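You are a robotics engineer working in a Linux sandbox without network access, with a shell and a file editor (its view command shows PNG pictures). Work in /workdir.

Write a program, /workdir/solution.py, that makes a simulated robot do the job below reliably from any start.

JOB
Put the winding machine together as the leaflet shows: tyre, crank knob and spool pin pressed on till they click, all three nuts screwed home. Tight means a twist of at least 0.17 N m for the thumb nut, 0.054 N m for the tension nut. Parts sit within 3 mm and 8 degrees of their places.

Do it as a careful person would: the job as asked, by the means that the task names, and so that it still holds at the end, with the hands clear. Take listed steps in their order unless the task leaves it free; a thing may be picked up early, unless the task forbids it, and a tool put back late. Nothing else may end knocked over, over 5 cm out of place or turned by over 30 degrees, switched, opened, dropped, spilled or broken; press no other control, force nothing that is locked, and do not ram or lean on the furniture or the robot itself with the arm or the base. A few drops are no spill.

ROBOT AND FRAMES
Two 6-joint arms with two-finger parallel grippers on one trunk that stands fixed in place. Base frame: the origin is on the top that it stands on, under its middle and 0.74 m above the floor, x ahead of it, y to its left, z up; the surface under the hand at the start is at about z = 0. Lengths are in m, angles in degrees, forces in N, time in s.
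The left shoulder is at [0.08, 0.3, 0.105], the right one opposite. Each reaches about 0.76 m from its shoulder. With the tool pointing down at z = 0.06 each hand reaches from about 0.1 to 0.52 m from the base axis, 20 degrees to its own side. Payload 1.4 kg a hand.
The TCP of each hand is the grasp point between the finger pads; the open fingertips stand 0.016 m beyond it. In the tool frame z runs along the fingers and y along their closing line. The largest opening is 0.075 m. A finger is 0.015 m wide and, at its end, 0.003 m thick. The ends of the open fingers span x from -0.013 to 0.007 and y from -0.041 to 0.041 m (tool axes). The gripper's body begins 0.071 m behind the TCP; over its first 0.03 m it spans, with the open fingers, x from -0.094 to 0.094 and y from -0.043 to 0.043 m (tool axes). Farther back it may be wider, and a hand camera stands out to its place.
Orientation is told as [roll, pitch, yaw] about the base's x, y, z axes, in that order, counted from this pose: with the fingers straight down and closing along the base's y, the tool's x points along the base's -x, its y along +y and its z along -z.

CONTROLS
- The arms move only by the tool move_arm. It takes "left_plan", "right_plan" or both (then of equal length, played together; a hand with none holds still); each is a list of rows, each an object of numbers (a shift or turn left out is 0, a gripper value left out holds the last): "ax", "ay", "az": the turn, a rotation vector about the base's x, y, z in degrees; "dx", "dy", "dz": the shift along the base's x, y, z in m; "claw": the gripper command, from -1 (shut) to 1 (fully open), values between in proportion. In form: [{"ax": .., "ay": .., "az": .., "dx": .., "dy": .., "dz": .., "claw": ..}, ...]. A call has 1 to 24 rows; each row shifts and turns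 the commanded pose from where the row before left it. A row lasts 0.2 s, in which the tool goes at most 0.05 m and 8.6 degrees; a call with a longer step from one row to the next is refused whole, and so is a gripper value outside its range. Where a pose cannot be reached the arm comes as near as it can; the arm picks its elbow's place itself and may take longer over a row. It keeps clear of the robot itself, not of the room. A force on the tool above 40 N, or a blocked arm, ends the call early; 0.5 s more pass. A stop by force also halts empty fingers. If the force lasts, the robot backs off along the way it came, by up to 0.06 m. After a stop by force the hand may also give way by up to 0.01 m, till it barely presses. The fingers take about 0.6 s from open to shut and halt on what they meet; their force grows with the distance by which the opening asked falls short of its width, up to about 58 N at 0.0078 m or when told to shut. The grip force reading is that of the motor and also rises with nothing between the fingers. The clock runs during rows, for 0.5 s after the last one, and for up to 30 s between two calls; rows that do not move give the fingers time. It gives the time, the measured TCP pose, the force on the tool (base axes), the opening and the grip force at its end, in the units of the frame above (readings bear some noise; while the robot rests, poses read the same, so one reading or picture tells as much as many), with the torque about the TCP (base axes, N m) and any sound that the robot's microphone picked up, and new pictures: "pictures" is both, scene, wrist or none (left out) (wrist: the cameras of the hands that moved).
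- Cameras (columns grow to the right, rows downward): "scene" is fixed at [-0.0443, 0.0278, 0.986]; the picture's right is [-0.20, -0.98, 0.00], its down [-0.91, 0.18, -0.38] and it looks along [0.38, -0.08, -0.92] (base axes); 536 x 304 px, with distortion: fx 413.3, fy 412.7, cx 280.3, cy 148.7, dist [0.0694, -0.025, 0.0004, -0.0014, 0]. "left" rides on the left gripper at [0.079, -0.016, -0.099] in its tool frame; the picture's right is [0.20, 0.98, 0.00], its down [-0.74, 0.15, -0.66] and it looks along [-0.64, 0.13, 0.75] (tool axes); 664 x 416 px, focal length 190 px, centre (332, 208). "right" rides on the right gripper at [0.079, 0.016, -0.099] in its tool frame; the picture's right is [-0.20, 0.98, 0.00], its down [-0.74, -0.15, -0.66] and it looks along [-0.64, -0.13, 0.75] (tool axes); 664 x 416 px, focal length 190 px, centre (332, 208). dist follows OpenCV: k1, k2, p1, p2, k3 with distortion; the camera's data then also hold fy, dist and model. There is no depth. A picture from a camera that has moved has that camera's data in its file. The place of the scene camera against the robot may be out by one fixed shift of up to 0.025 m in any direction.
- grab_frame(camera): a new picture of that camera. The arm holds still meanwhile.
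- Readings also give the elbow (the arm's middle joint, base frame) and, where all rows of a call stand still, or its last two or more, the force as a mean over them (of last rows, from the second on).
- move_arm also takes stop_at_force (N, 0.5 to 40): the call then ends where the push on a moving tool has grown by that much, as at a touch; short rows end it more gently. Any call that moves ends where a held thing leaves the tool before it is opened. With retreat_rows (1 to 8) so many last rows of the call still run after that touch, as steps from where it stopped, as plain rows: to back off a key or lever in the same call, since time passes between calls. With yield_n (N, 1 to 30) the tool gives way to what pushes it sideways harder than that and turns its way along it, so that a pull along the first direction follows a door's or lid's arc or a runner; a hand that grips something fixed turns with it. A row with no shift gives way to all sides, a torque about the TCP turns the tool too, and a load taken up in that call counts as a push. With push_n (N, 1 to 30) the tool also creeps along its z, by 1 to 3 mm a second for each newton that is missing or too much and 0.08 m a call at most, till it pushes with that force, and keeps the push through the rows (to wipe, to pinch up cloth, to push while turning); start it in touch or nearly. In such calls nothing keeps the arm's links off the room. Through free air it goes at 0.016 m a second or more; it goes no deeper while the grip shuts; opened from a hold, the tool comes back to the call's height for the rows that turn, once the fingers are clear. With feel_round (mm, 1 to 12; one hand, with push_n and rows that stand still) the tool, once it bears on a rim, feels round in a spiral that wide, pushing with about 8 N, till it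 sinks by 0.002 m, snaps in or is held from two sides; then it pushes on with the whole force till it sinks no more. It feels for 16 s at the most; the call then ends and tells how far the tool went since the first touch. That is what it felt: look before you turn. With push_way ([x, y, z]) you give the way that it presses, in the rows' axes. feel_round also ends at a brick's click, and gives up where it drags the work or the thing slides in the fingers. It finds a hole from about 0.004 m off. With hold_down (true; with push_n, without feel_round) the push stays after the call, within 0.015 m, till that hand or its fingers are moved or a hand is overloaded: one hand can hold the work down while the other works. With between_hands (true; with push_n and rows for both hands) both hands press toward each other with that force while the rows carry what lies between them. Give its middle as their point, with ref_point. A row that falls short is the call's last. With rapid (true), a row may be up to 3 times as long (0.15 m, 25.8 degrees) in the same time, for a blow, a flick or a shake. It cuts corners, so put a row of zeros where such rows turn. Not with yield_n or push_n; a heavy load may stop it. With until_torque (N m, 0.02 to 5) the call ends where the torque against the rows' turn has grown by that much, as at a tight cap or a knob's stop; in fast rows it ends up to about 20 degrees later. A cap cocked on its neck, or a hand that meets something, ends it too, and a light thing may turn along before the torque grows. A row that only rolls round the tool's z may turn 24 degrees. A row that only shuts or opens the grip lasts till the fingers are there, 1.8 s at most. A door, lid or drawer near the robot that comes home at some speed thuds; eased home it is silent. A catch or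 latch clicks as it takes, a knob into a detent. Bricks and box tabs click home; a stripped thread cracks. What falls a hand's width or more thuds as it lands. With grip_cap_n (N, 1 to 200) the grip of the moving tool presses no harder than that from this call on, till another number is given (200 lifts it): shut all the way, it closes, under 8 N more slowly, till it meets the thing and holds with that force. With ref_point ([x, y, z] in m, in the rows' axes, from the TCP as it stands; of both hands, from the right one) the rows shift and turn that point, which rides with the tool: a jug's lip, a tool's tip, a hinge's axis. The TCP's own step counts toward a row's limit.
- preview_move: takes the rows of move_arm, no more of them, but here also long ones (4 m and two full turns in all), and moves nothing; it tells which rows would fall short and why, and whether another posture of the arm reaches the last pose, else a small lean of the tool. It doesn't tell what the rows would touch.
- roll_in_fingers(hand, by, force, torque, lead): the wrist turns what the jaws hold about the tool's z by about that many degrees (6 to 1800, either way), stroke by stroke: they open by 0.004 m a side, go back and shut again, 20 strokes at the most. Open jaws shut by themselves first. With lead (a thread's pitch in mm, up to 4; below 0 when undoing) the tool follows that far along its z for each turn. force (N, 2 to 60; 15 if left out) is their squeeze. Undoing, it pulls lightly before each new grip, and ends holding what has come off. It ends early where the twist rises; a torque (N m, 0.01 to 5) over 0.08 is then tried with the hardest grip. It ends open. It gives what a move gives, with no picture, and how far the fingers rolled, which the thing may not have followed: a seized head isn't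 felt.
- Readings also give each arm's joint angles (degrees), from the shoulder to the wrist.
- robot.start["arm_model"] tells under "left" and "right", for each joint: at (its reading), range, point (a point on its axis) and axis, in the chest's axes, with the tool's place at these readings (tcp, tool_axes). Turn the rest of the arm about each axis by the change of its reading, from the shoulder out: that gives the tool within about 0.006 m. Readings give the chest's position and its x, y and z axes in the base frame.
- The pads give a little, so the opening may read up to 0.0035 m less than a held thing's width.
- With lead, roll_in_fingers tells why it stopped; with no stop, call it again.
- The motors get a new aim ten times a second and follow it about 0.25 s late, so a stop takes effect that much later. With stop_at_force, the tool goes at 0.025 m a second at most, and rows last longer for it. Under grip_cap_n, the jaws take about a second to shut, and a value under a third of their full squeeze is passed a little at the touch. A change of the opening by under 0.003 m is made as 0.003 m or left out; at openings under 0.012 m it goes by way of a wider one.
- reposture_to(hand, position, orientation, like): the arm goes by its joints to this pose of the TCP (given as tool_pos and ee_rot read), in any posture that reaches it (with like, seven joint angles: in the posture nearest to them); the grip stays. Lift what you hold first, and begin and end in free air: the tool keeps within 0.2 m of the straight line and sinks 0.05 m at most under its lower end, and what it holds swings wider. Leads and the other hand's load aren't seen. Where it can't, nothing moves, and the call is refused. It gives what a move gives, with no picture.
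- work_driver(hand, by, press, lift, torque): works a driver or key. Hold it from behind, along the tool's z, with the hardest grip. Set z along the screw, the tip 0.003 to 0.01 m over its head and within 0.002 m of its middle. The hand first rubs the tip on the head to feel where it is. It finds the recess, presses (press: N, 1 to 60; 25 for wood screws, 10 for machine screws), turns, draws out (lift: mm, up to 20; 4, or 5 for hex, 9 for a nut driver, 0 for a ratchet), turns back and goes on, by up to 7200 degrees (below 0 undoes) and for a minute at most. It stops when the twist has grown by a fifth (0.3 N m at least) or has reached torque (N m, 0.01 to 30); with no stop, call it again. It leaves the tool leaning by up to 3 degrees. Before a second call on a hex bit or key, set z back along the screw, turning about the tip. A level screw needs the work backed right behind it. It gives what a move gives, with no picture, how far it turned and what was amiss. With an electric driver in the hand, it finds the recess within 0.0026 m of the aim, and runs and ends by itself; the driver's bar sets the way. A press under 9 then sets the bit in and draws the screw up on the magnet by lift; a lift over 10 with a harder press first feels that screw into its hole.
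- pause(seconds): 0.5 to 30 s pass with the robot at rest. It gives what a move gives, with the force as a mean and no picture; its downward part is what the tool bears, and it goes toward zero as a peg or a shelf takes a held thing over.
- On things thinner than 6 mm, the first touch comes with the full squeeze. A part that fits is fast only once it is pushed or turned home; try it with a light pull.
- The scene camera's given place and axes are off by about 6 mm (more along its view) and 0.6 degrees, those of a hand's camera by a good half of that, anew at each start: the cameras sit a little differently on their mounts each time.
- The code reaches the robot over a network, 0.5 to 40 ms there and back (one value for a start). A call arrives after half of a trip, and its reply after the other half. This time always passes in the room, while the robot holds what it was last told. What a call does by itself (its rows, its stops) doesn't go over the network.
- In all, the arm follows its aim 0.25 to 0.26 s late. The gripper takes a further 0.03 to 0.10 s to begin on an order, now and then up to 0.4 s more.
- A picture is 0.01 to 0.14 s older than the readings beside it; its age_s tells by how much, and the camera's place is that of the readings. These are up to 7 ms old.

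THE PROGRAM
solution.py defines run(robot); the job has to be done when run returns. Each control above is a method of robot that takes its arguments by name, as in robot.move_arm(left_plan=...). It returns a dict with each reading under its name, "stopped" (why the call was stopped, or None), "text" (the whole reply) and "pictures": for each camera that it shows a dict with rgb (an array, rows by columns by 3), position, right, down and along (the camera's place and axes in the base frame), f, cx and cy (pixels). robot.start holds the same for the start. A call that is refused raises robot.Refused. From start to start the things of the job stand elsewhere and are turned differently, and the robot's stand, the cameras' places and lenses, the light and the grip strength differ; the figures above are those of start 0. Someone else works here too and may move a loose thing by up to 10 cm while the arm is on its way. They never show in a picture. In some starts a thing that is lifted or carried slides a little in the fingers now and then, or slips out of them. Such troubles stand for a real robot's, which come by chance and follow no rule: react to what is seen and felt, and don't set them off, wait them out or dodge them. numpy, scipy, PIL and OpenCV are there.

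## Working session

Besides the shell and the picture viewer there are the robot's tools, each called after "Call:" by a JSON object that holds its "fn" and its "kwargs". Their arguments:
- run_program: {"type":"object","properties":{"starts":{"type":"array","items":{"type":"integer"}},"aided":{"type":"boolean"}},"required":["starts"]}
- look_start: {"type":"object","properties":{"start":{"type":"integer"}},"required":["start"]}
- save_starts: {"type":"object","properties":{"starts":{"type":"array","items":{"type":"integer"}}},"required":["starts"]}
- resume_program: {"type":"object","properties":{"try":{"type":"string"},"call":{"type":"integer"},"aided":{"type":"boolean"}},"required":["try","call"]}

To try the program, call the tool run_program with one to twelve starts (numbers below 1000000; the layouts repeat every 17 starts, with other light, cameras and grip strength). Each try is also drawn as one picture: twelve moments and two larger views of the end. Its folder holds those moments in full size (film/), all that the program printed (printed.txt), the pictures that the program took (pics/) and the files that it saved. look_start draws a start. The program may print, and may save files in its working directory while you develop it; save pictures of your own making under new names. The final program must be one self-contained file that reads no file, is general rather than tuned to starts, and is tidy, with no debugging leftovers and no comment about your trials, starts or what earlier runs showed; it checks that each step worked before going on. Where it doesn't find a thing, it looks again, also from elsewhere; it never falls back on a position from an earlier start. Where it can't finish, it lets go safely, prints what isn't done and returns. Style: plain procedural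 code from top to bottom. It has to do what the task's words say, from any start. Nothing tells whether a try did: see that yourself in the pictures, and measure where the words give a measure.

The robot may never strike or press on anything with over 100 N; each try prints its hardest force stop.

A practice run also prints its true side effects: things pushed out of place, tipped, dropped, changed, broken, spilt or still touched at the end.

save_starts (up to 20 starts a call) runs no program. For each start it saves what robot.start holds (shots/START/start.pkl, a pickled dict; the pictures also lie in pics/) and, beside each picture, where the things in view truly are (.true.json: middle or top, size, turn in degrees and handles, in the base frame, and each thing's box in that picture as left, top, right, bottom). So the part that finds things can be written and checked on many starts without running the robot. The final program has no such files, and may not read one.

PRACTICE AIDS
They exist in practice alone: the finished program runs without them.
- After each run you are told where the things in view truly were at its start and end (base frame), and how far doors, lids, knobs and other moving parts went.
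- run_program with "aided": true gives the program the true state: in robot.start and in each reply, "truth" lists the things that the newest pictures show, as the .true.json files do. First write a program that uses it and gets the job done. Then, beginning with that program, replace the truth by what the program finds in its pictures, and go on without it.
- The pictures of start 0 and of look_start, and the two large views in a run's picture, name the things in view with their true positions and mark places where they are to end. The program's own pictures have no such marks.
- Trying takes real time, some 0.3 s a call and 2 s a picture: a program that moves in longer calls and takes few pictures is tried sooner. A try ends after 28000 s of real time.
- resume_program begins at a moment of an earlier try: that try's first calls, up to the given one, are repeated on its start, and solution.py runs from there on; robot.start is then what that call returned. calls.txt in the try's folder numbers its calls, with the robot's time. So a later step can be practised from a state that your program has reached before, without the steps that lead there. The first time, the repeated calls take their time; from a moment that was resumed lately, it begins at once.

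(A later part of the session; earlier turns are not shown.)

Call:
{"fn": "run_program", "kwargs": {"starts": [0,5,9,7,8,16,2,4,1,14,3,13], "aided": true}}

```text
start 0: the program ran to its end; ended at 289 s after 256 calls; force stops 0; side effects: none; picture: runs/023_start0/film.png
truly, at the start (base frame, m): winding machine base middle [0.291, 0.002, 0.027], turned 171.0 degrees; winder spindle middle [0.354, 0.2, 0.029], turned -93.0 degrees; drive wheel middle [0.383, -0.184, 0.029], turned -102.0 degrees; spacer middle [0.492, -0.346, 0.008], turned 81.0 degrees; spacer middle [0.401, -0.282, 0.016], turned -31.0 degrees; bearing bar middle [0.449, -0.255, 0.017], turned -102.0 degrees; crank arm middle [0.305, -0.165, 0.016], turned -102.0 degrees; steel bobbin middle [0.165, 0.195, 0.006], turned -102.0 degrees; tension disc middle [0.36, 0.324, 0.016], turned -93.0 degrees; tension disc middle [0.357, 0.262, 0.016], turned -93.0 degrees; winder spool middle [0.404, 0.332, 0.028], turned 17.0 degrees; rubber tyre middle [0.29, 0.225, 0.011], turned -76.0 degrees; thumb nut middle [0.313, -0.301, 0.013], turned 9.0 degrees; thumb nut middle [0.342, -0.263, 0.013], turned 164.0 degrees; crank knob middle [0.159, 0.249, 0.008], turned 117.0 degrees; tension nut middle [0.403, 0.208, 0.013], turned -9.0 degrees
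truly, at the end (base frame, m): winding machine base middle [0.25, 0.005, 0.027], turned 168.0 degrees; winder spindle middle [0.28, 0.021, 0.037], turned -130.0 degrees; drive wheel middle [0.23, 0.032, 0.037], turned -54.0 degrees; bearing bar middle [0.25, 0.028, 0.038], turned 168.0 degrees; crank arm middle [0.305, -0.165, 0.016], turned -102.0 degrees; steel bobbin middle [0.165, 0.195, 0.006], turned -102.0 degrees; tension disc middle [0.36, 0.324, 0.016], turned -93.0 degrees; tension disc middle [0.357, 0.262, 0.016], turned -93.0 degrees; winder spool middle [0.404, 0.332, 0.028], turned 17.0 degrees; thumb nut middle [0.313, -0.301, 0.013], turned 9.0 degrees; thumb nut middle [0.342, -0.263, 0.013], turned 164.0 degrees; crank knob middle [0.159, 0.249, 0.008], turned 117.0 degrees; tension nut middle [0.403, 0.208, 0.013], turned -9.0 degrees; spool pin middle [0.425, 0.254, 0.013], turned 61.0 degrees; spindle tray middle [0.357, 0.262, 0.009], turned -93.0 degrees; wheel tray middle [0.366, -0.237, 0.007], turned -102.0 degrees

start 5: the program ran to its end; ended at 543 s after 524 calls; force stops 0; side effects: none; picture: runs/023_start5/film.png
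truly, at the start (base frame, m): winding machine base middle [0.289, -0.004, 0.027], turned 1.0 degrees; winder spindle middle [0.267, 0.238, 0.029], turned 157.0 degrees; drive wheel middle [0.344, -0.18, 0.029], turned -87.0 degrees; spacer middle [0.339, -0.293, 0.016], turned 83.0 degrees; spacer middle [0.262, -0.321, 0.016], turned 92.0 degrees; bearing bar middle [0.427, -0.23, 0.017], turned -87.0 degrees; crank arm middle [0.264, -0.182, 0.016], turned -87.0 degrees; steel bobbin middle [0.309, 0.251, 0.012], turned -163.0 degrees; tension disc middle [0.347, 0.312, 0.016], turned -90.0 degrees; tension disc middle [0.347, 0.25, 0.016], turned -90.0 degrees; winder spool middle [0.403, 0.311, 0.028], turned 162.0 degrees; rubber tyre middle [0.14, 0.257, 0.005], turned -83.0 degrees; thumb nut middle [0.279, -0.259, 0.013], turned -87.0 degrees; thumb nut middle [0.313, -0.331, 0.013], turned -6.0 degrees; crank knob middle [0.264, 0.312, 0.014], turned 144.0 degrees; tension nut middle [0.437, 0.198, 0.013], turned -73.0 degrees
truly, at the end (base frame, m): winding machine base middle [0.253, 0.037, 0.027], turned -15.0 degrees; winder spindle middle [0.267, 0.238, 0.029], turned 157.0 degrees; drive wheel middle [0.344, -0.18, 0.029], turned -87.0 degrees; bearing bar middle [0.252, 0.015, 0.038], turned -16.0 degrees; crank arm middle [0.264, -0.182, 0.016], turned -87.0 degrees; steel bobbin middle [0.309, 0.251, 0.012], turned -163.0 degrees; tension disc middle [0.347, 0.312, 0.016], turned -90.0 degrees; tension disc middle [0.347, 0.25, 0.016], turned -90.0 degrees; winder spool middle [0.403, 0.311, 0.028], turned 162.0 degrees; rubber tyre middle [0.14, 0.257, 0.005], turned -83.0 degrees; thumb nut middle [0.178, 0.036, 0.055], turned -156.0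 degrees; thumb nut middle [0.313, -0.331, 0.013], turned -6.0 degrees; crank knob middle [0.264, 0.312, 0.014], turned 144.0 degrees; tension nut middle [0.437, 0.198, 0.013], turned -73.0 degrees; spool pin middle [0.407, 0.248, 0.013], turned 31.0 degrees; spindle tray middle [0.347, 0.25, 0.009], turned -90.0 degrees

start 9: the program ran to its end; ended at 388 s after 318 calls; force stops 0; side effects: none; picture: runs/023_start9/film.png
truly, at the start (base frame, m): winding machine base middle [0.299, 0.013, 0.027], turned 150.0 degrees; winder spindle middle [0.361, 0.185, 0.029], turned -87.0 degrees; drive wheel middle [0.337, -0.168, 0.029], turned 55.0 degrees; spacer middle [0.322, -0.259, 0.016], turned -5.0 degrees; spacer middle [0.386, -0.278, 0.016], turned 104.0 degrees; bearing bar middle [0.432, -0.231, 0.017], turned -86.0 degrees; crank arm middle [0.248, -0.209, 0.016], turned -58.0 degrees; steel bobbin middle [0.139, 0.244, 0.006], turned -136.0 degrees; tension disc middle [0.355, 0.309, 0.016], turned -87.0 degrees; tension disc middle [0.358, 0.247, 0.016], turned -87.0 degrees; winder spool middle [0.454, 0.324, 0.028], turned 118.0 degrees; rubber tyre middle [0.136, 0.199, 0.005], turned 87.0 degrees; thumb nut middle [0.284, -0.262, 0.013], turned -86.0 degrees; thumb nut middle [0.294, -0.309, 0.013], turned -33.0 degrees; crank knob middle [0.172, 0.31, 0.008], turned 136.0 degrees; tension nut middle [0.266, 0.159, 0.013], turned 24.0 degrees
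truly, at the end (base frame, m): winding machine base middle [0.264, 0.006, 0.027], turned 157.0 degrees; winder spindle middle [0.361, 0.185, 0.029], turned -87.0 degrees; drive wheel middle [0.337, -0.168, 0.029], turned 55.0 degrees; spacer middle [0.322, -0.259, 0.016], turned -5.0 degrees; spacer middle [0.386, -0.278, 0.016], turned 104.0 degrees; bearing bar middle [0.432, -0.231, 0.017], turned -86.0 degrees; crank arm middle [0.248, -0.209, 0.016], turned -58.0 degrees; steel bobbin middle [0.139, 0.244, 0.006], turned -136.0 degrees; tension disc middle [0.29, -0.046, 0.031], turned -144.0 degrees; winder spool middle [0.197, -0.011, 0.048], turned 51.0 degrees; rubber tyre middle [0.136, 0.199, 0.005], turned 87.0 degrees; thumb nut middle [0.284, -0.262, 0.013], turned -86.0 degrees; thumb nut middle [0.294, -0.309, 0.013], turned -33.0 degrees; crank knob middle [0.172, 0.31, 0.008], turned 136.0 degrees; tension nut middle [0.29, -0.046, 0.042], turned 83.0 degrees; spindle tray middle [0.358, 0.247, 0.009], turned -87.0 degrees

start 7: the program ran to its end; ended at 446 s after 342 calls; force stops 0; side effects: none; picture: runs/023_start7/film.png
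truly, at the start (base frame, m): winding machine base middle [0.292, -0.023, 0.027], turned -177.0 degrees; winder spindle middle [0.305, 0.144, 0.029], turned 110.0 degrees; drive wheel middle [0.378, -0.229, 0.029], turned -108.0 degrees; spacer middle [0.302, -0.244, 0.016], turned -40.0 degrees; spacer middle [0.256, -0.3, 0.016], turned 84.0 degrees; bearing bar middle [0.45, -0.282, 0.017], turned -97.0 degrees; crank arm middle [0.366, -0.359, 0.016], turned 167.0 degrees; steel bobbin middle [0.185, 0.244, 0.006], turned -53.0 degrees; tension disc middle [0.352, 0.259, 0.016], turned -90.0 degrees; tension disc middle [0.352, 0.197, 0.016], turned -90.0 degrees; winder spool middle [0.435, 0.132, 0.028], turned -180.0 degrees; rubber tyre middle [0.157, 0.17, 0.005], turned 138.0 degrees; thumb nut middle [0.235, -0.249, 0.007], turned -141.0 degrees; thumb nut middle [0.252, -0.352, 0.013], turned 11.0 degrees; crank knob middle [0.255, 0.188, 0.014], turned -121.0 degrees; tension nut middle [0.397, 0.174, 0.013], turned 65.0 degrees
truly, at the end (base frame, m): winding machine base middle [0.239, -0.02, 0.027], turned -170.0 degrees; winder spindle middle [0.305, 0.144, 0.029], turned 110.0 degrees; drive wheel middle [0.21, -0.003, 0.037], turned -52.0 degrees; spacer middle [0.302, -0.244, 0.016], turned -40.0 degrees; spacer middle [0.256, -0.3, 0.016], turned 84.0 degrees; bearing bar middle [0.45, -0.282, 0.017], turned -97.0 degrees; crank arm middle [0.221, -0.034, 0.027], turned 157.0 degrees; steel bobbin middle [0.185, 0.244, 0.006], turned -53.0 degrees; tension disc middle [0.352, 0.259, 0.016], turned -90.0 degrees; tension disc middle [0.352, 0.197, 0.016], turned -90.0 degrees; winder spool middle [0.435, 0.132, 0.028], turned -180.0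 degrees; rubber tyre middle [0.157, 0.17, 0.005], turned 138.0 degrees; thumb nut middle [0.235, -0.249, 0.007], turned -141.0 degrees; thumb nut middle [0.252, -0.352, 0.013], turned 11.0 degrees; crank knob middle [0.058, -0.265, 0.008], turned 71.0 degrees; tension nut middle [0.397, 0.174, 0.013], turned 65.0 degrees

start 8: the program ran to its end; ended at 215 s after 201 calls; force stops 0; side effects: none; picture: runs/023_start8/film.png
truly, at the start (base frame, m): winding machine base middle [0.291, 0.011, 0.027], turned -124.0 degrees; winder spindle middle [0.277, 0.334, 0.029], turned -25.0 degrees; drive wheel middle [0.322, -0.196, 0.029], turned -87.0 degrees; spacer middle [0.252, -0.325, 0.016], turned -175.0 degrees; spacer middle [0.219, -0.253, 0.016], turned -96.0 degrees; bearing bar middle [0.405, -0.247, 0.017], turned -87.0 degrees; crank arm middle [0.242, -0.197, 0.016], turned -87.0 degrees; steel bobbin middle [0.26, 0.273, 0.012], turned 96.0 degrees; tension disc middle [0.347, 0.312, 0.016], turned -90.0 degrees; tension disc middle [0.347, 0.25, 0.016], turned -90.0 degrees; winder spool middle [0.433, 0.249, 0.028], turned -134.0 degrees; rubber tyre middle [0.245, 0.212, 0.011], turned -176.0 degrees; thumb nut middle [0.256, -0.274, 0.013], turned -87.0 degrees; thumb nut middle [0.352, -0.314, 0.013], turned -169.0 degrees; crank knob middle [0.173, 0.21, 0.008], turned -160.0 degrees; tension nut middle [0.377, 0.196, 0.013], turned 171.0 degrees
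truly, at the end (base frame, m): winding machine base middle [0.203, 0.025, 0.027], turned -75.0 degrees; winder spindle middle [0.175, 0.044, 0.037], turned -107.0 degrees; drive wheel middle [0.322, -0.196, 0.029], turned -87.0 degrees; spacer middle [0.252, -0.325, 0.016], turned -175.0 degrees; spacer middle [0.219, -0.253, 0.016], turned -96.0 degrees; bearing bar middle [0.405, -0.247, 0.017], turned -87.0 degrees; crank arm middle [0.242, -0.197, 0.016], turned -87.0 degrees; steel bobbin middle [0.174, 0.044, 0.052], turned 30.0 degrees; tension disc middle [0.347, 0.312, 0.016], turned -90.0 degrees; tension disc middle [0.347, 0.25, 0.016], turned -90.0 degrees; winder spool middle [0.258, -0.018, 0.048], turned 160.0 degrees; rubber tyre middle [0.245, 0.212, 0.011], turned -176.0 degrees; thumb nut middle [0.256, -0.274, 0.013], turned -87.0 degrees; thumb nut middle [0.352, -0.314, 0.013], turned -169.0 degrees; crank knob middle [0.173, 0.21, 0.008], turned -160.0 degrees; tension nut middle [0.377, 0.196, 0.013], turned 171.0 degrees

start 16: the program ran to its end; ended at 616 s after 577 calls; force stops 0; side effects: none; picture: runs/023_start16/film.png
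truly, at the start (base frame, m): winding machine base middle [0.299, -0.01, 0.027], turned 5.0 degrees; winder spindle middle [0.162, 0.244, 0.023], turned 96.0 degrees; drive wheel middle [0.352, -0.19, 0.029], turned -90.0 degrees; spacer middle [0.219, -0.348, 0.01], turned -67.0 degrees; spacer middle [0.473, -0.369, 0.01], turned -9.0 degrees; bearing bar middle [0.432, -0.245, 0.017], turned -90.0 degrees; crank arm middle [0.386, -0.332, 0.016], turned -111.0 degrees; steel bobbin middle [0.277, 0.324, 0.012], turned -85.0 degrees; tension disc middle [0.352, 0.33, 0.016], turned -85.0 degrees; tension disc middle [0.357, 0.268, 0.016], turned -85.0 degrees; winder spool middle [0.43, 0.337, 0.028], turned -85.0 degrees; rubber tyre middle [0.154, 0.302, 0.005], turned -81.0 degrees; thumb nut middle [0.282, -0.265, 0.013], turned -90.0 degrees; thumb nut middle [0.261, -0.32, 0.013], turned -54.0 degrees; crank knob middle [0.264, 0.193, 0.014], turned -81.0 degrees; tension nut middle [0.458, 0.191, 0.013], turned -44.0 degrees
truly, at the end (base frame, m): winding machine base middle [0.236, 0.054, 0.027], turned -19.0 degrees; winder spindle middle [0.162, 0.244, 0.023], turned 96.0 degrees; drive wheel middle [0.352, -0.19, 0.029], turned -90.0 degrees; bearing bar middle [0.234, 0.032, 0.038], turned -19.0 degrees; crank arm middle [0.386, -0.332, 0.016], turned -111.0 degrees; steel bobbin middle [0.277, 0.324, 0.012], turned -85.0 degrees; tension disc middle [0.352, 0.33, 0.016], turned -85.0 degrees; tension disc middle [0.357, 0.268, 0.016], turned -85.0 degrees; winder spool middle [0.43, 0.337, 0.028], turned -85.0 degrees; rubber tyre middle [0.154, 0.302, 0.005], turned -81.0 degrees; thumb nut middle [0.161, 0.056, 0.055], turned -154.0 degrees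; thumb nut middle [0.261, -0.32, 0.013], turned -54.0 degrees; crank knob middle [0.264, 0.193, 0.014], turned -81.0 degrees; tension nut middle [0.458, 0.191, 0.013], turned -44.0 degrees; spool pin middle [0.412, 0.207, 0.013], turned 95.0 degrees; wheel tray middle [0.347, -0.245, 0.007], turned -90.0 degrees

start 2: the program ran to its end; ended at 382 s after 294 calls; force stops 0; side effects: none; picture: runs/023_start2/film.png
truly, at the start (base frame, m): winding machine base middle [0.353, 0.118, 0.027], turned -107.0 degrees; winder spindle middle [0.193, 0.433, 0.023], turned -122.0 degrees; drive wheel middle [0.348, -0.087, 0.029], turned -87.0 degrees; spacer middle [0.452, -0.281, 0.008], turned 11.0 degrees; spacer middle [0.382, -0.223, 0.016], turned -66.0 degrees; bearing bar middle [0.431, -0.138, 0.017], turned -87.0 degrees; crank arm middle [0.268, -0.089, 0.016], turned -87.0 degrees; steel bobbin middle [0.171, 0.385, 0.006], turned -118.0 degrees; tension disc middle [0.351, 0.417, 0.016], turned -90.0 degrees; tension disc middle [0.351, 0.355, 0.016], turned -90.0 degrees; winder spool middle [0.425, 0.426, 0.028], turned -101.0 degrees; rubber tyre middle [0.306, 0.31, 0.011], turned -64.0 degrees; thumb nut middle [0.256, -0.229, 0.013], turned -116.0 degrees; thumb nut middle [0.315, -0.221, 0.013], turned 149.0 degrees; crank knob middle [0.201, 0.34, 0.008], turned 153.0 degrees; tension nut middle [0.393, 0.287, 0.013], turned 57.0 degrees
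truly, at the end (base frame, m): winding machine base middle [0.17, 0.081, 0.027], turned -57.0 degrees; winder spindle middle [0.193, 0.433, 0.023], turned -122.0 degrees; drive wheel middle [0.348, -0.087, 0.029], turned -87.0 degrees; spacer middle [0.452, -0.281, 0.008], turned 11.0 degrees; spacer middle [0.382, -0.223, 0.016], turned -66.0 degrees; bearing bar middle [0.431, -0.138, 0.017], turned -87.0 degrees; steel bobbin middle [0.171, 0.385, 0.006], turned -118.0 degrees; winder spool middle [0.236, 0.058, 0.048], turned 116.0 degrees; rubber tyre middle [0.306, 0.31, 0.011], turned -64.0 degrees; thumb nut middle [0.256, -0.229, 0.013], turned -116.0 degrees; thumb nut middle [0.315, -0.221, 0.013], turned 149.0 degrees; crank knob middle [0.201, 0.34, 0.008], turned 153.0 degrees; spindle tray middle [0.351, 0.355, 0.009], turned -90.0 degrees; wheel tray middle [0.346, -0.142, 0.007], turned -87.0 degrees; yellow t-shirt middle [0.341, 0.657, 0.032], its own corners (two of the hem, then the upper outer ends) [[0.337, 0.736, 0.001], [0.345, 0.664, 0.001], [0.243, 0.608, 0.001], [0.418, 0.712, 0.001]], the middle of its top edge [0.318, 0.573, 0.005], 20% lying open

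start 4: the program did not end by itself; ended at 799 s after 671 calls; force stops 0; side effects: none; picture: runs/023_start4/film.png
truly, at the start (base frame, m): winding machine base middle [0.366, 0.12, 0.027], turned -176.0 degrees; winder spindle middle [0.304, 0.426, 0.029], turned -67.0 degrees; drive wheel middle [0.352, -0.09, 0.029], turned -90.0 degrees; spacer middle [0.215, -0.146, 0.01], turned 45.0 degrees; spacer middle [0.285, -0.095, 0.016], turned -141.0 degrees; bearing bar middle [0.432, -0.145, 0.017], turned -90.0 degrees; crank arm middle [0.24, -0.227, 0.016], turned 94.0 degrees; steel bobbin middle [0.186, 0.39, 0.006], turned 91.0 degrees; tension disc middle [0.354, 0.405, 0.016], turned -92.0 degrees; tension disc middle [0.352, 0.343, 0.016], turned -92.0 degrees; winder spool middle [0.247, 0.267, 0.028], turned 96.0 degrees; rubber tyre middle [0.296, 0.29, 0.011], turned 7.0 degrees; thumb nut middle [0.328, -0.169, 0.013], turned -98.0 degrees; thumb nut middle [0.311, -0.228, 0.013], turned -123.0 degrees; crank knob middle [0.296, 0.331, 0.014], turned -148.0 degrees; tension nut middle [0.453, 0.301, 0.013], turned -129.0 degrees
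truly, at the end (base frame, m): winding machine base middle [0.199, 0.024, 0.03], turned -154.0 degrees; winder spindle middle [0.305, 0.426, 0.029], turned -67.0 degrees; drive wheel middle [0.463, 0.278, 0.04], turned 8.0 degrees; spacer middle [0.215, -0.146, 0.01], turned 45.0 degrees; spacer middle [0.284, -0.1, 0.016], turned -140.0 degrees; bearing bar middle [0.432, -0.147, 0.017], turned -89.0 degrees; crank arm middle [0.29, 0.188, 0.01], turned 110.0 degrees; steel bobbin middle [0.186, 0.39, 0.006], turned 91.0 degrees; tension disc middle [0.356, 0.406, 0.016], turned -92.0 degrees; tension disc middle [0.353, 0.345, 0.016], turned -94.0 degrees; winder spool middle [0.249, 0.267, 0.028], turned 96.0 degrees; rubber tyre middle [0.298, 0.291, 0.011], turned 7.0 degrees; thumb nut middle [0.329, -0.173, 0.013], turned -97.0 degrees; thumb nut middle [0.313, -0.232, 0.013], turned -122.0 degrees; crank knob middle [0.155, 0.025, 0.025], turned 45.0 degrees; spool pin middle [0.395, 0.31, 0.013], turned 88.0 degrees

start 1: the program ran to its end; ended at 584 s after 489 calls; force stops 0; side effects: none; picture: runs/023_start1/film.png
truly, at the start (base frame, m): winding machine base middle [0.333, 0.016, 0.027], turned 153.0 degrees; winder spindle middle [0.136, 0.261, 0.023], turned -90.0 degrees; drive wheel middle [0.332, -0.206, 0.029], turned -79.0 degrees; spacer middle [0.241, -0.274, 0.016], turned 22.0 degrees; spacer middle [0.318, -0.301, 0.016], turned 65.0 degrees; bearing bar middle [0.421, -0.245, 0.017], turned -79.0 degrees; crank arm middle [0.249, -0.229, 0.016], turned 6.0 degrees; steel bobbin middle [0.26, 0.316, 0.012], turned 114.0 degrees; tension disc middle [0.364, 0.32, 0.016], turned -92.0 degrees; tension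 disc middle [0.361, 0.258, 0.016], turned -92.0 degrees; winder spool middle [0.41, 0.327, 0.028], turned 173.0 degrees; rubber tyre middle [0.349, 0.212, 0.011], turned 35.0 degrees; thumb nut middle [0.472, -0.257, 0.009], turned 28.0 degrees; thumb nut middle [0.37, -0.281, 0.013], turned -160.0 degrees; crank knob middle [0.323, 0.293, 0.014], turned 63.0 degrees; tension nut middle [0.456, 0.246, 0.013], turned 136.0 degrees
truly, at the end (base frame, m): winding machine base middle [0.241, 0.001, 0.027], turned 177.0 degrees; winder spindle middle [0.136, 0.261, 0.023], turned -90.0 degrees; drive wheel middle [0.332, -0.206, 0.029], turned -79.0 degrees; spacer middle [0.241, -0.274, 0.016], turned 22.0 degrees; spacer middle [0.318, -0.301, 0.016], turned 65.0 degrees; bearing bar middle [0.421, -0.245, 0.017], turned -79.0 degrees; crank arm middle [0.249, -0.229, 0.016], turned 6.0 degrees; steel bobbin middle [0.26, 0.316, 0.012], turned 114.0 degrees; tension disc middle [0.364, 0.32, 0.016], turned -92.0 degrees; tension disc middle [0.361, 0.258, 0.016], turned -92.0 degrees; winder spool middle [0.41, 0.327, 0.028], turned 173.0 degrees; rubber tyre middle [0.349, 0.212, 0.011], turned 35.0 degrees; thumb nut middle [0.472, -0.257, 0.009], turned 28.0 degrees; thumb nut middle [0.37, -0.281, 0.013], turned -160.0 degrees; crank knob middle [0.323, 0.293, 0.014], turned 63.0 degrees; tension nut middle [0.456, 0.246, 0.013], turned 136.0 degrees

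start 14: the program ran to its end; ended at 648 s after 530 calls; force stops 0; side effects: none; picture: runs/023_start14/film.png
truly, at the start (base frame, m): winding machine base middle [0.239, -0.089, 0.027], turned -28.0 degrees; winder spindle middle [0.214, 0.161, 0.029], turned 30.0 degrees; drive wheel middle [0.281, -0.284, 0.029], turned -88.0 degrees; spacer middle [0.321, -0.413, 0.016], turned -154.0 degrees; bearing bar middle [0.363, -0.335, 0.017], turned -88.0 degrees; crank arm middle [0.205, -0.325, 0.016], turned -13.0 degrees; steel bobbin middle [0.302, 0.11, 0.012], turned 126.0 degrees; tension disc middle [0.297, 0.212, 0.016], turned -90.0 degrees; tension disc middle [0.297, 0.15, 0.016], turned -90.0 degrees; winder spool middle [0.375, 0.212, 0.028], turned -90.0 degrees; rubber tyre middle [0.084, 0.155, 0.005], turned 155.0 degrees; thumb nut middle [0.295, -0.368, 0.013], turned 60.0 degrees; crank knob middle [0.139, 0.119, 0.008], turned 173.0 degrees; tension nut middle [0.343, 0.088, 0.013], turned -165.0 degrees; spool pin middle [0.202, 0.081, 0.015], turned 154.0 degrees; wheel tray middle [0.278, -0.339, 0.007], turned -88.0 degrees
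truly, at the end (base frame, m): winding machine base middle [0.191, -0.05, 0.027], turned -36.0 degrees; winder spindle middle [0.158, -0.053, 0.037], turned -1.0 degrees; drive wheel middle [0.281, -0.284, 0.029], turned -88.0 degrees; spacer middle [0.174, -0.433, 0.016], turned 154.0 degrees; spacer middle [0.321, -0.413, 0.016], turned -154.0 degrees; bearing bar middle [0.359, -0.337, 0.017], turned -87.0 degrees; crank arm middle [0.205, -0.325, 0.016], turned -13.0 degrees; steel bobbin middle [0.302, 0.11, 0.012], turned 126.0 degrees; tension disc middle [0.297, 0.212, 0.016], turned -90.0 degrees; tension disc middle [0.297, 0.15, 0.016], turned -90.0 degrees; winder spool middle [0.375, 0.212, 0.028], turned -90.0 degrees; rubber tyre middle [0.084, 0.155, 0.005], turned 155.0 degrees; thumb nut middle [0.295, -0.368, 0.013], turned 60.0 degrees; thumb nut middle [0.245, -0.381, 0.013], turned 52.0 degrees; crank knob middle [0.139, 0.119, 0.008], turned 173.0 degrees; tension nut middle [0.343, 0.088, 0.013], turned -165.0 degrees

start 3: the program ran to its end; ended at 508 s after 511 calls; force stops 0; side effects: none; picture: runs/023_start3/film.png
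truly, at the start (base frame, m): winding machine base middle [0.349, 0.076, 0.027], turned -6.0 degrees; winder spindle middle [0.153, 0.263, 0.023], turned -143.0 degrees; drive wheel middle [0.352, -0.135, 0.029], turned -90.0 degrees; spacer middle [0.301, -0.288, 0.016], turned 123.0 degrees; spacer middle [0.362, -0.224, 0.016], turned -111.0 degrees; bearing bar middle [0.432, -0.19, 0.017], turned -90.0 degrees; crank arm middle [0.272, -0.133, 0.016], turned -90.0 degrees; tension disc middle [0.347, 0.362, 0.016], turned -90.0 degrees; tension disc middle [0.347, 0.3, 0.016], turned -90.0 degrees; winder spool middle [0.426, 0.378, 0.028], turned 22.0 degrees; rubber tyre middle [0.301, 0.383, 0.011], turned -152.0 degrees; thumb nut middle [0.247, -0.286, 0.013], turned -27.0 degrees; thumb nut middle [0.214, -0.129, 0.007], turned 123.0 degrees; crank knob middle [0.278, 0.321, 0.014], turned 158.0 degrees; tension nut middle [0.448, 0.261, 0.013], turned -179.0 degrees; spool pin middle [0.322, 0.232, 0.013], turned -26.0 degrees
truly, at the end (base frame, m): winding machine base middle [0.246, 0.038, 0.027], turned -22.0 degrees; winder spindle middle [0.153, 0.263, 0.023], turned -143.0 degrees; drive wheel middle [0.352, -0.135, 0.029], turned -90.0 degrees; bearing bar middle [0.242, 0.016, 0.038], turned -22.0 degrees; crank arm middle [0.272, -0.133, 0.016], turned -90.0 degrees; steel bobbin middle [0.193, 0.352, 0.006], turned -100.0 degrees; tension disc middle [0.347, 0.362, 0.016], turned -90.0 degrees; tension disc middle [0.347, 0.3, 0.016], turned -90.0 degrees; winder spool middle [0.426, 0.378, 0.028], turned 22.0 degrees; rubber tyre middle [0.301, 0.383, 0.011], turned -152.0 degrees; thumb nut middle [0.247, -0.286, 0.013], turned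 -27.0 degrees; thumb nut middle [0.171, 0.045, 0.055], turned 64.0 degrees; crank knob middle [0.278, 0.321, 0.014], turned 158.0 degrees; tension nut middle [0.448, 0.261, 0.013], turned -179.0 degrees; spool pin middle [0.322, 0.232, 0.013], turned -26.0 degrees; spindle tray middle [0.347, 0.3, 0.009], turned -90.0 degrees

start 13: the program did not end by itself; ended at 804 s after 626 calls; force stops 0; side effects: none; picture: runs/023_start13/film.png
truly, at the start (base frame, m): winding machine base middle [0.342, -0.028, 0.027], turned 160.0 degrees; winder spindle middle [0.357, 0.144, 0.029], turned -175.0 degrees; drive wheel middle [0.356, -0.218, 0.029], turned -88.0 degrees; spacer middle [0.336, -0.287, 0.016], turned -178.0 degrees; spacer middle [0.251, -0.37, 0.016], turned -155.0 degrees; bearing bar middle [0.438, -0.27, 0.017], turned -88.0 degrees; steel bobbin middle [0.159, 0.285, 0.006], turned -44.0 degrees; tension disc middle [0.353, 0.276, 0.016], turned -92.0 degrees; tension disc middle [0.35, 0.214, 0.016], turned -92.0 degrees; winder spool middle [0.45, 0.289, 0.028], turned -174.0 degrees; rubber tyre middle [0.31, 0.161, 0.011], turned -119.0 degrees; thumb nut middle [0.289, -0.296, 0.013], turned -88.0 degrees; thumb nut middle [0.352, -0.325, 0.013], turned 140.0 degrees; crank knob middle [0.22, 0.23, 0.008], turned 163.0 degrees; tension nut middle [0.449, 0.218, 0.013], turned 136.0 degrees; spool pin middle [0.397, 0.261, 0.013], turned -48.0 degrees
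truly, at the end (base frame, m): winding machine base middle [0.238, 0.01, 0.027], turned 173.0 degrees; winder spindle middle [0.364, 0.144, 0.029], turned -176.0 degrees; drive wheel middle [0.215, 0.035, 0.037], turned -12.0 degrees; spacer middle [0.336, -0.287, 0.016], turned -178.0 degrees; spacer middle [0.251, -0.37, 0.016], turned -155.0 degrees; bearing bar middle [0.438, -0.27, 0.017], turned -88.0 degrees; crank arm middle [0.202, 0.037, 0.059], turned 171.0 degrees; steel bobbin middle [0.159, 0.285, 0.006], turned -44.0 degrees; tension disc middle [0.362, 0.275, 0.016], turned -93.0 degrees; tension disc middle [0.359, 0.213, 0.016], turned -93.0 degrees; winder spool middle [0.457, 0.288, 0.028], turned -174.0 degrees; rubber tyre middle [0.318, 0.161, 0.011], turned -119.0 degrees; thumb nut middle [0.289, -0.296, 0.013], turned -88.0 degrees; thumb nut middle [0.352, -0.325, 0.013], turned 140.0 degrees; crank knob middle [0.225, 0.228, 0.008], turned 174.0 degrees; tension nut middle [0.456, 0.217, 0.013], turned 136.0 degrees
```

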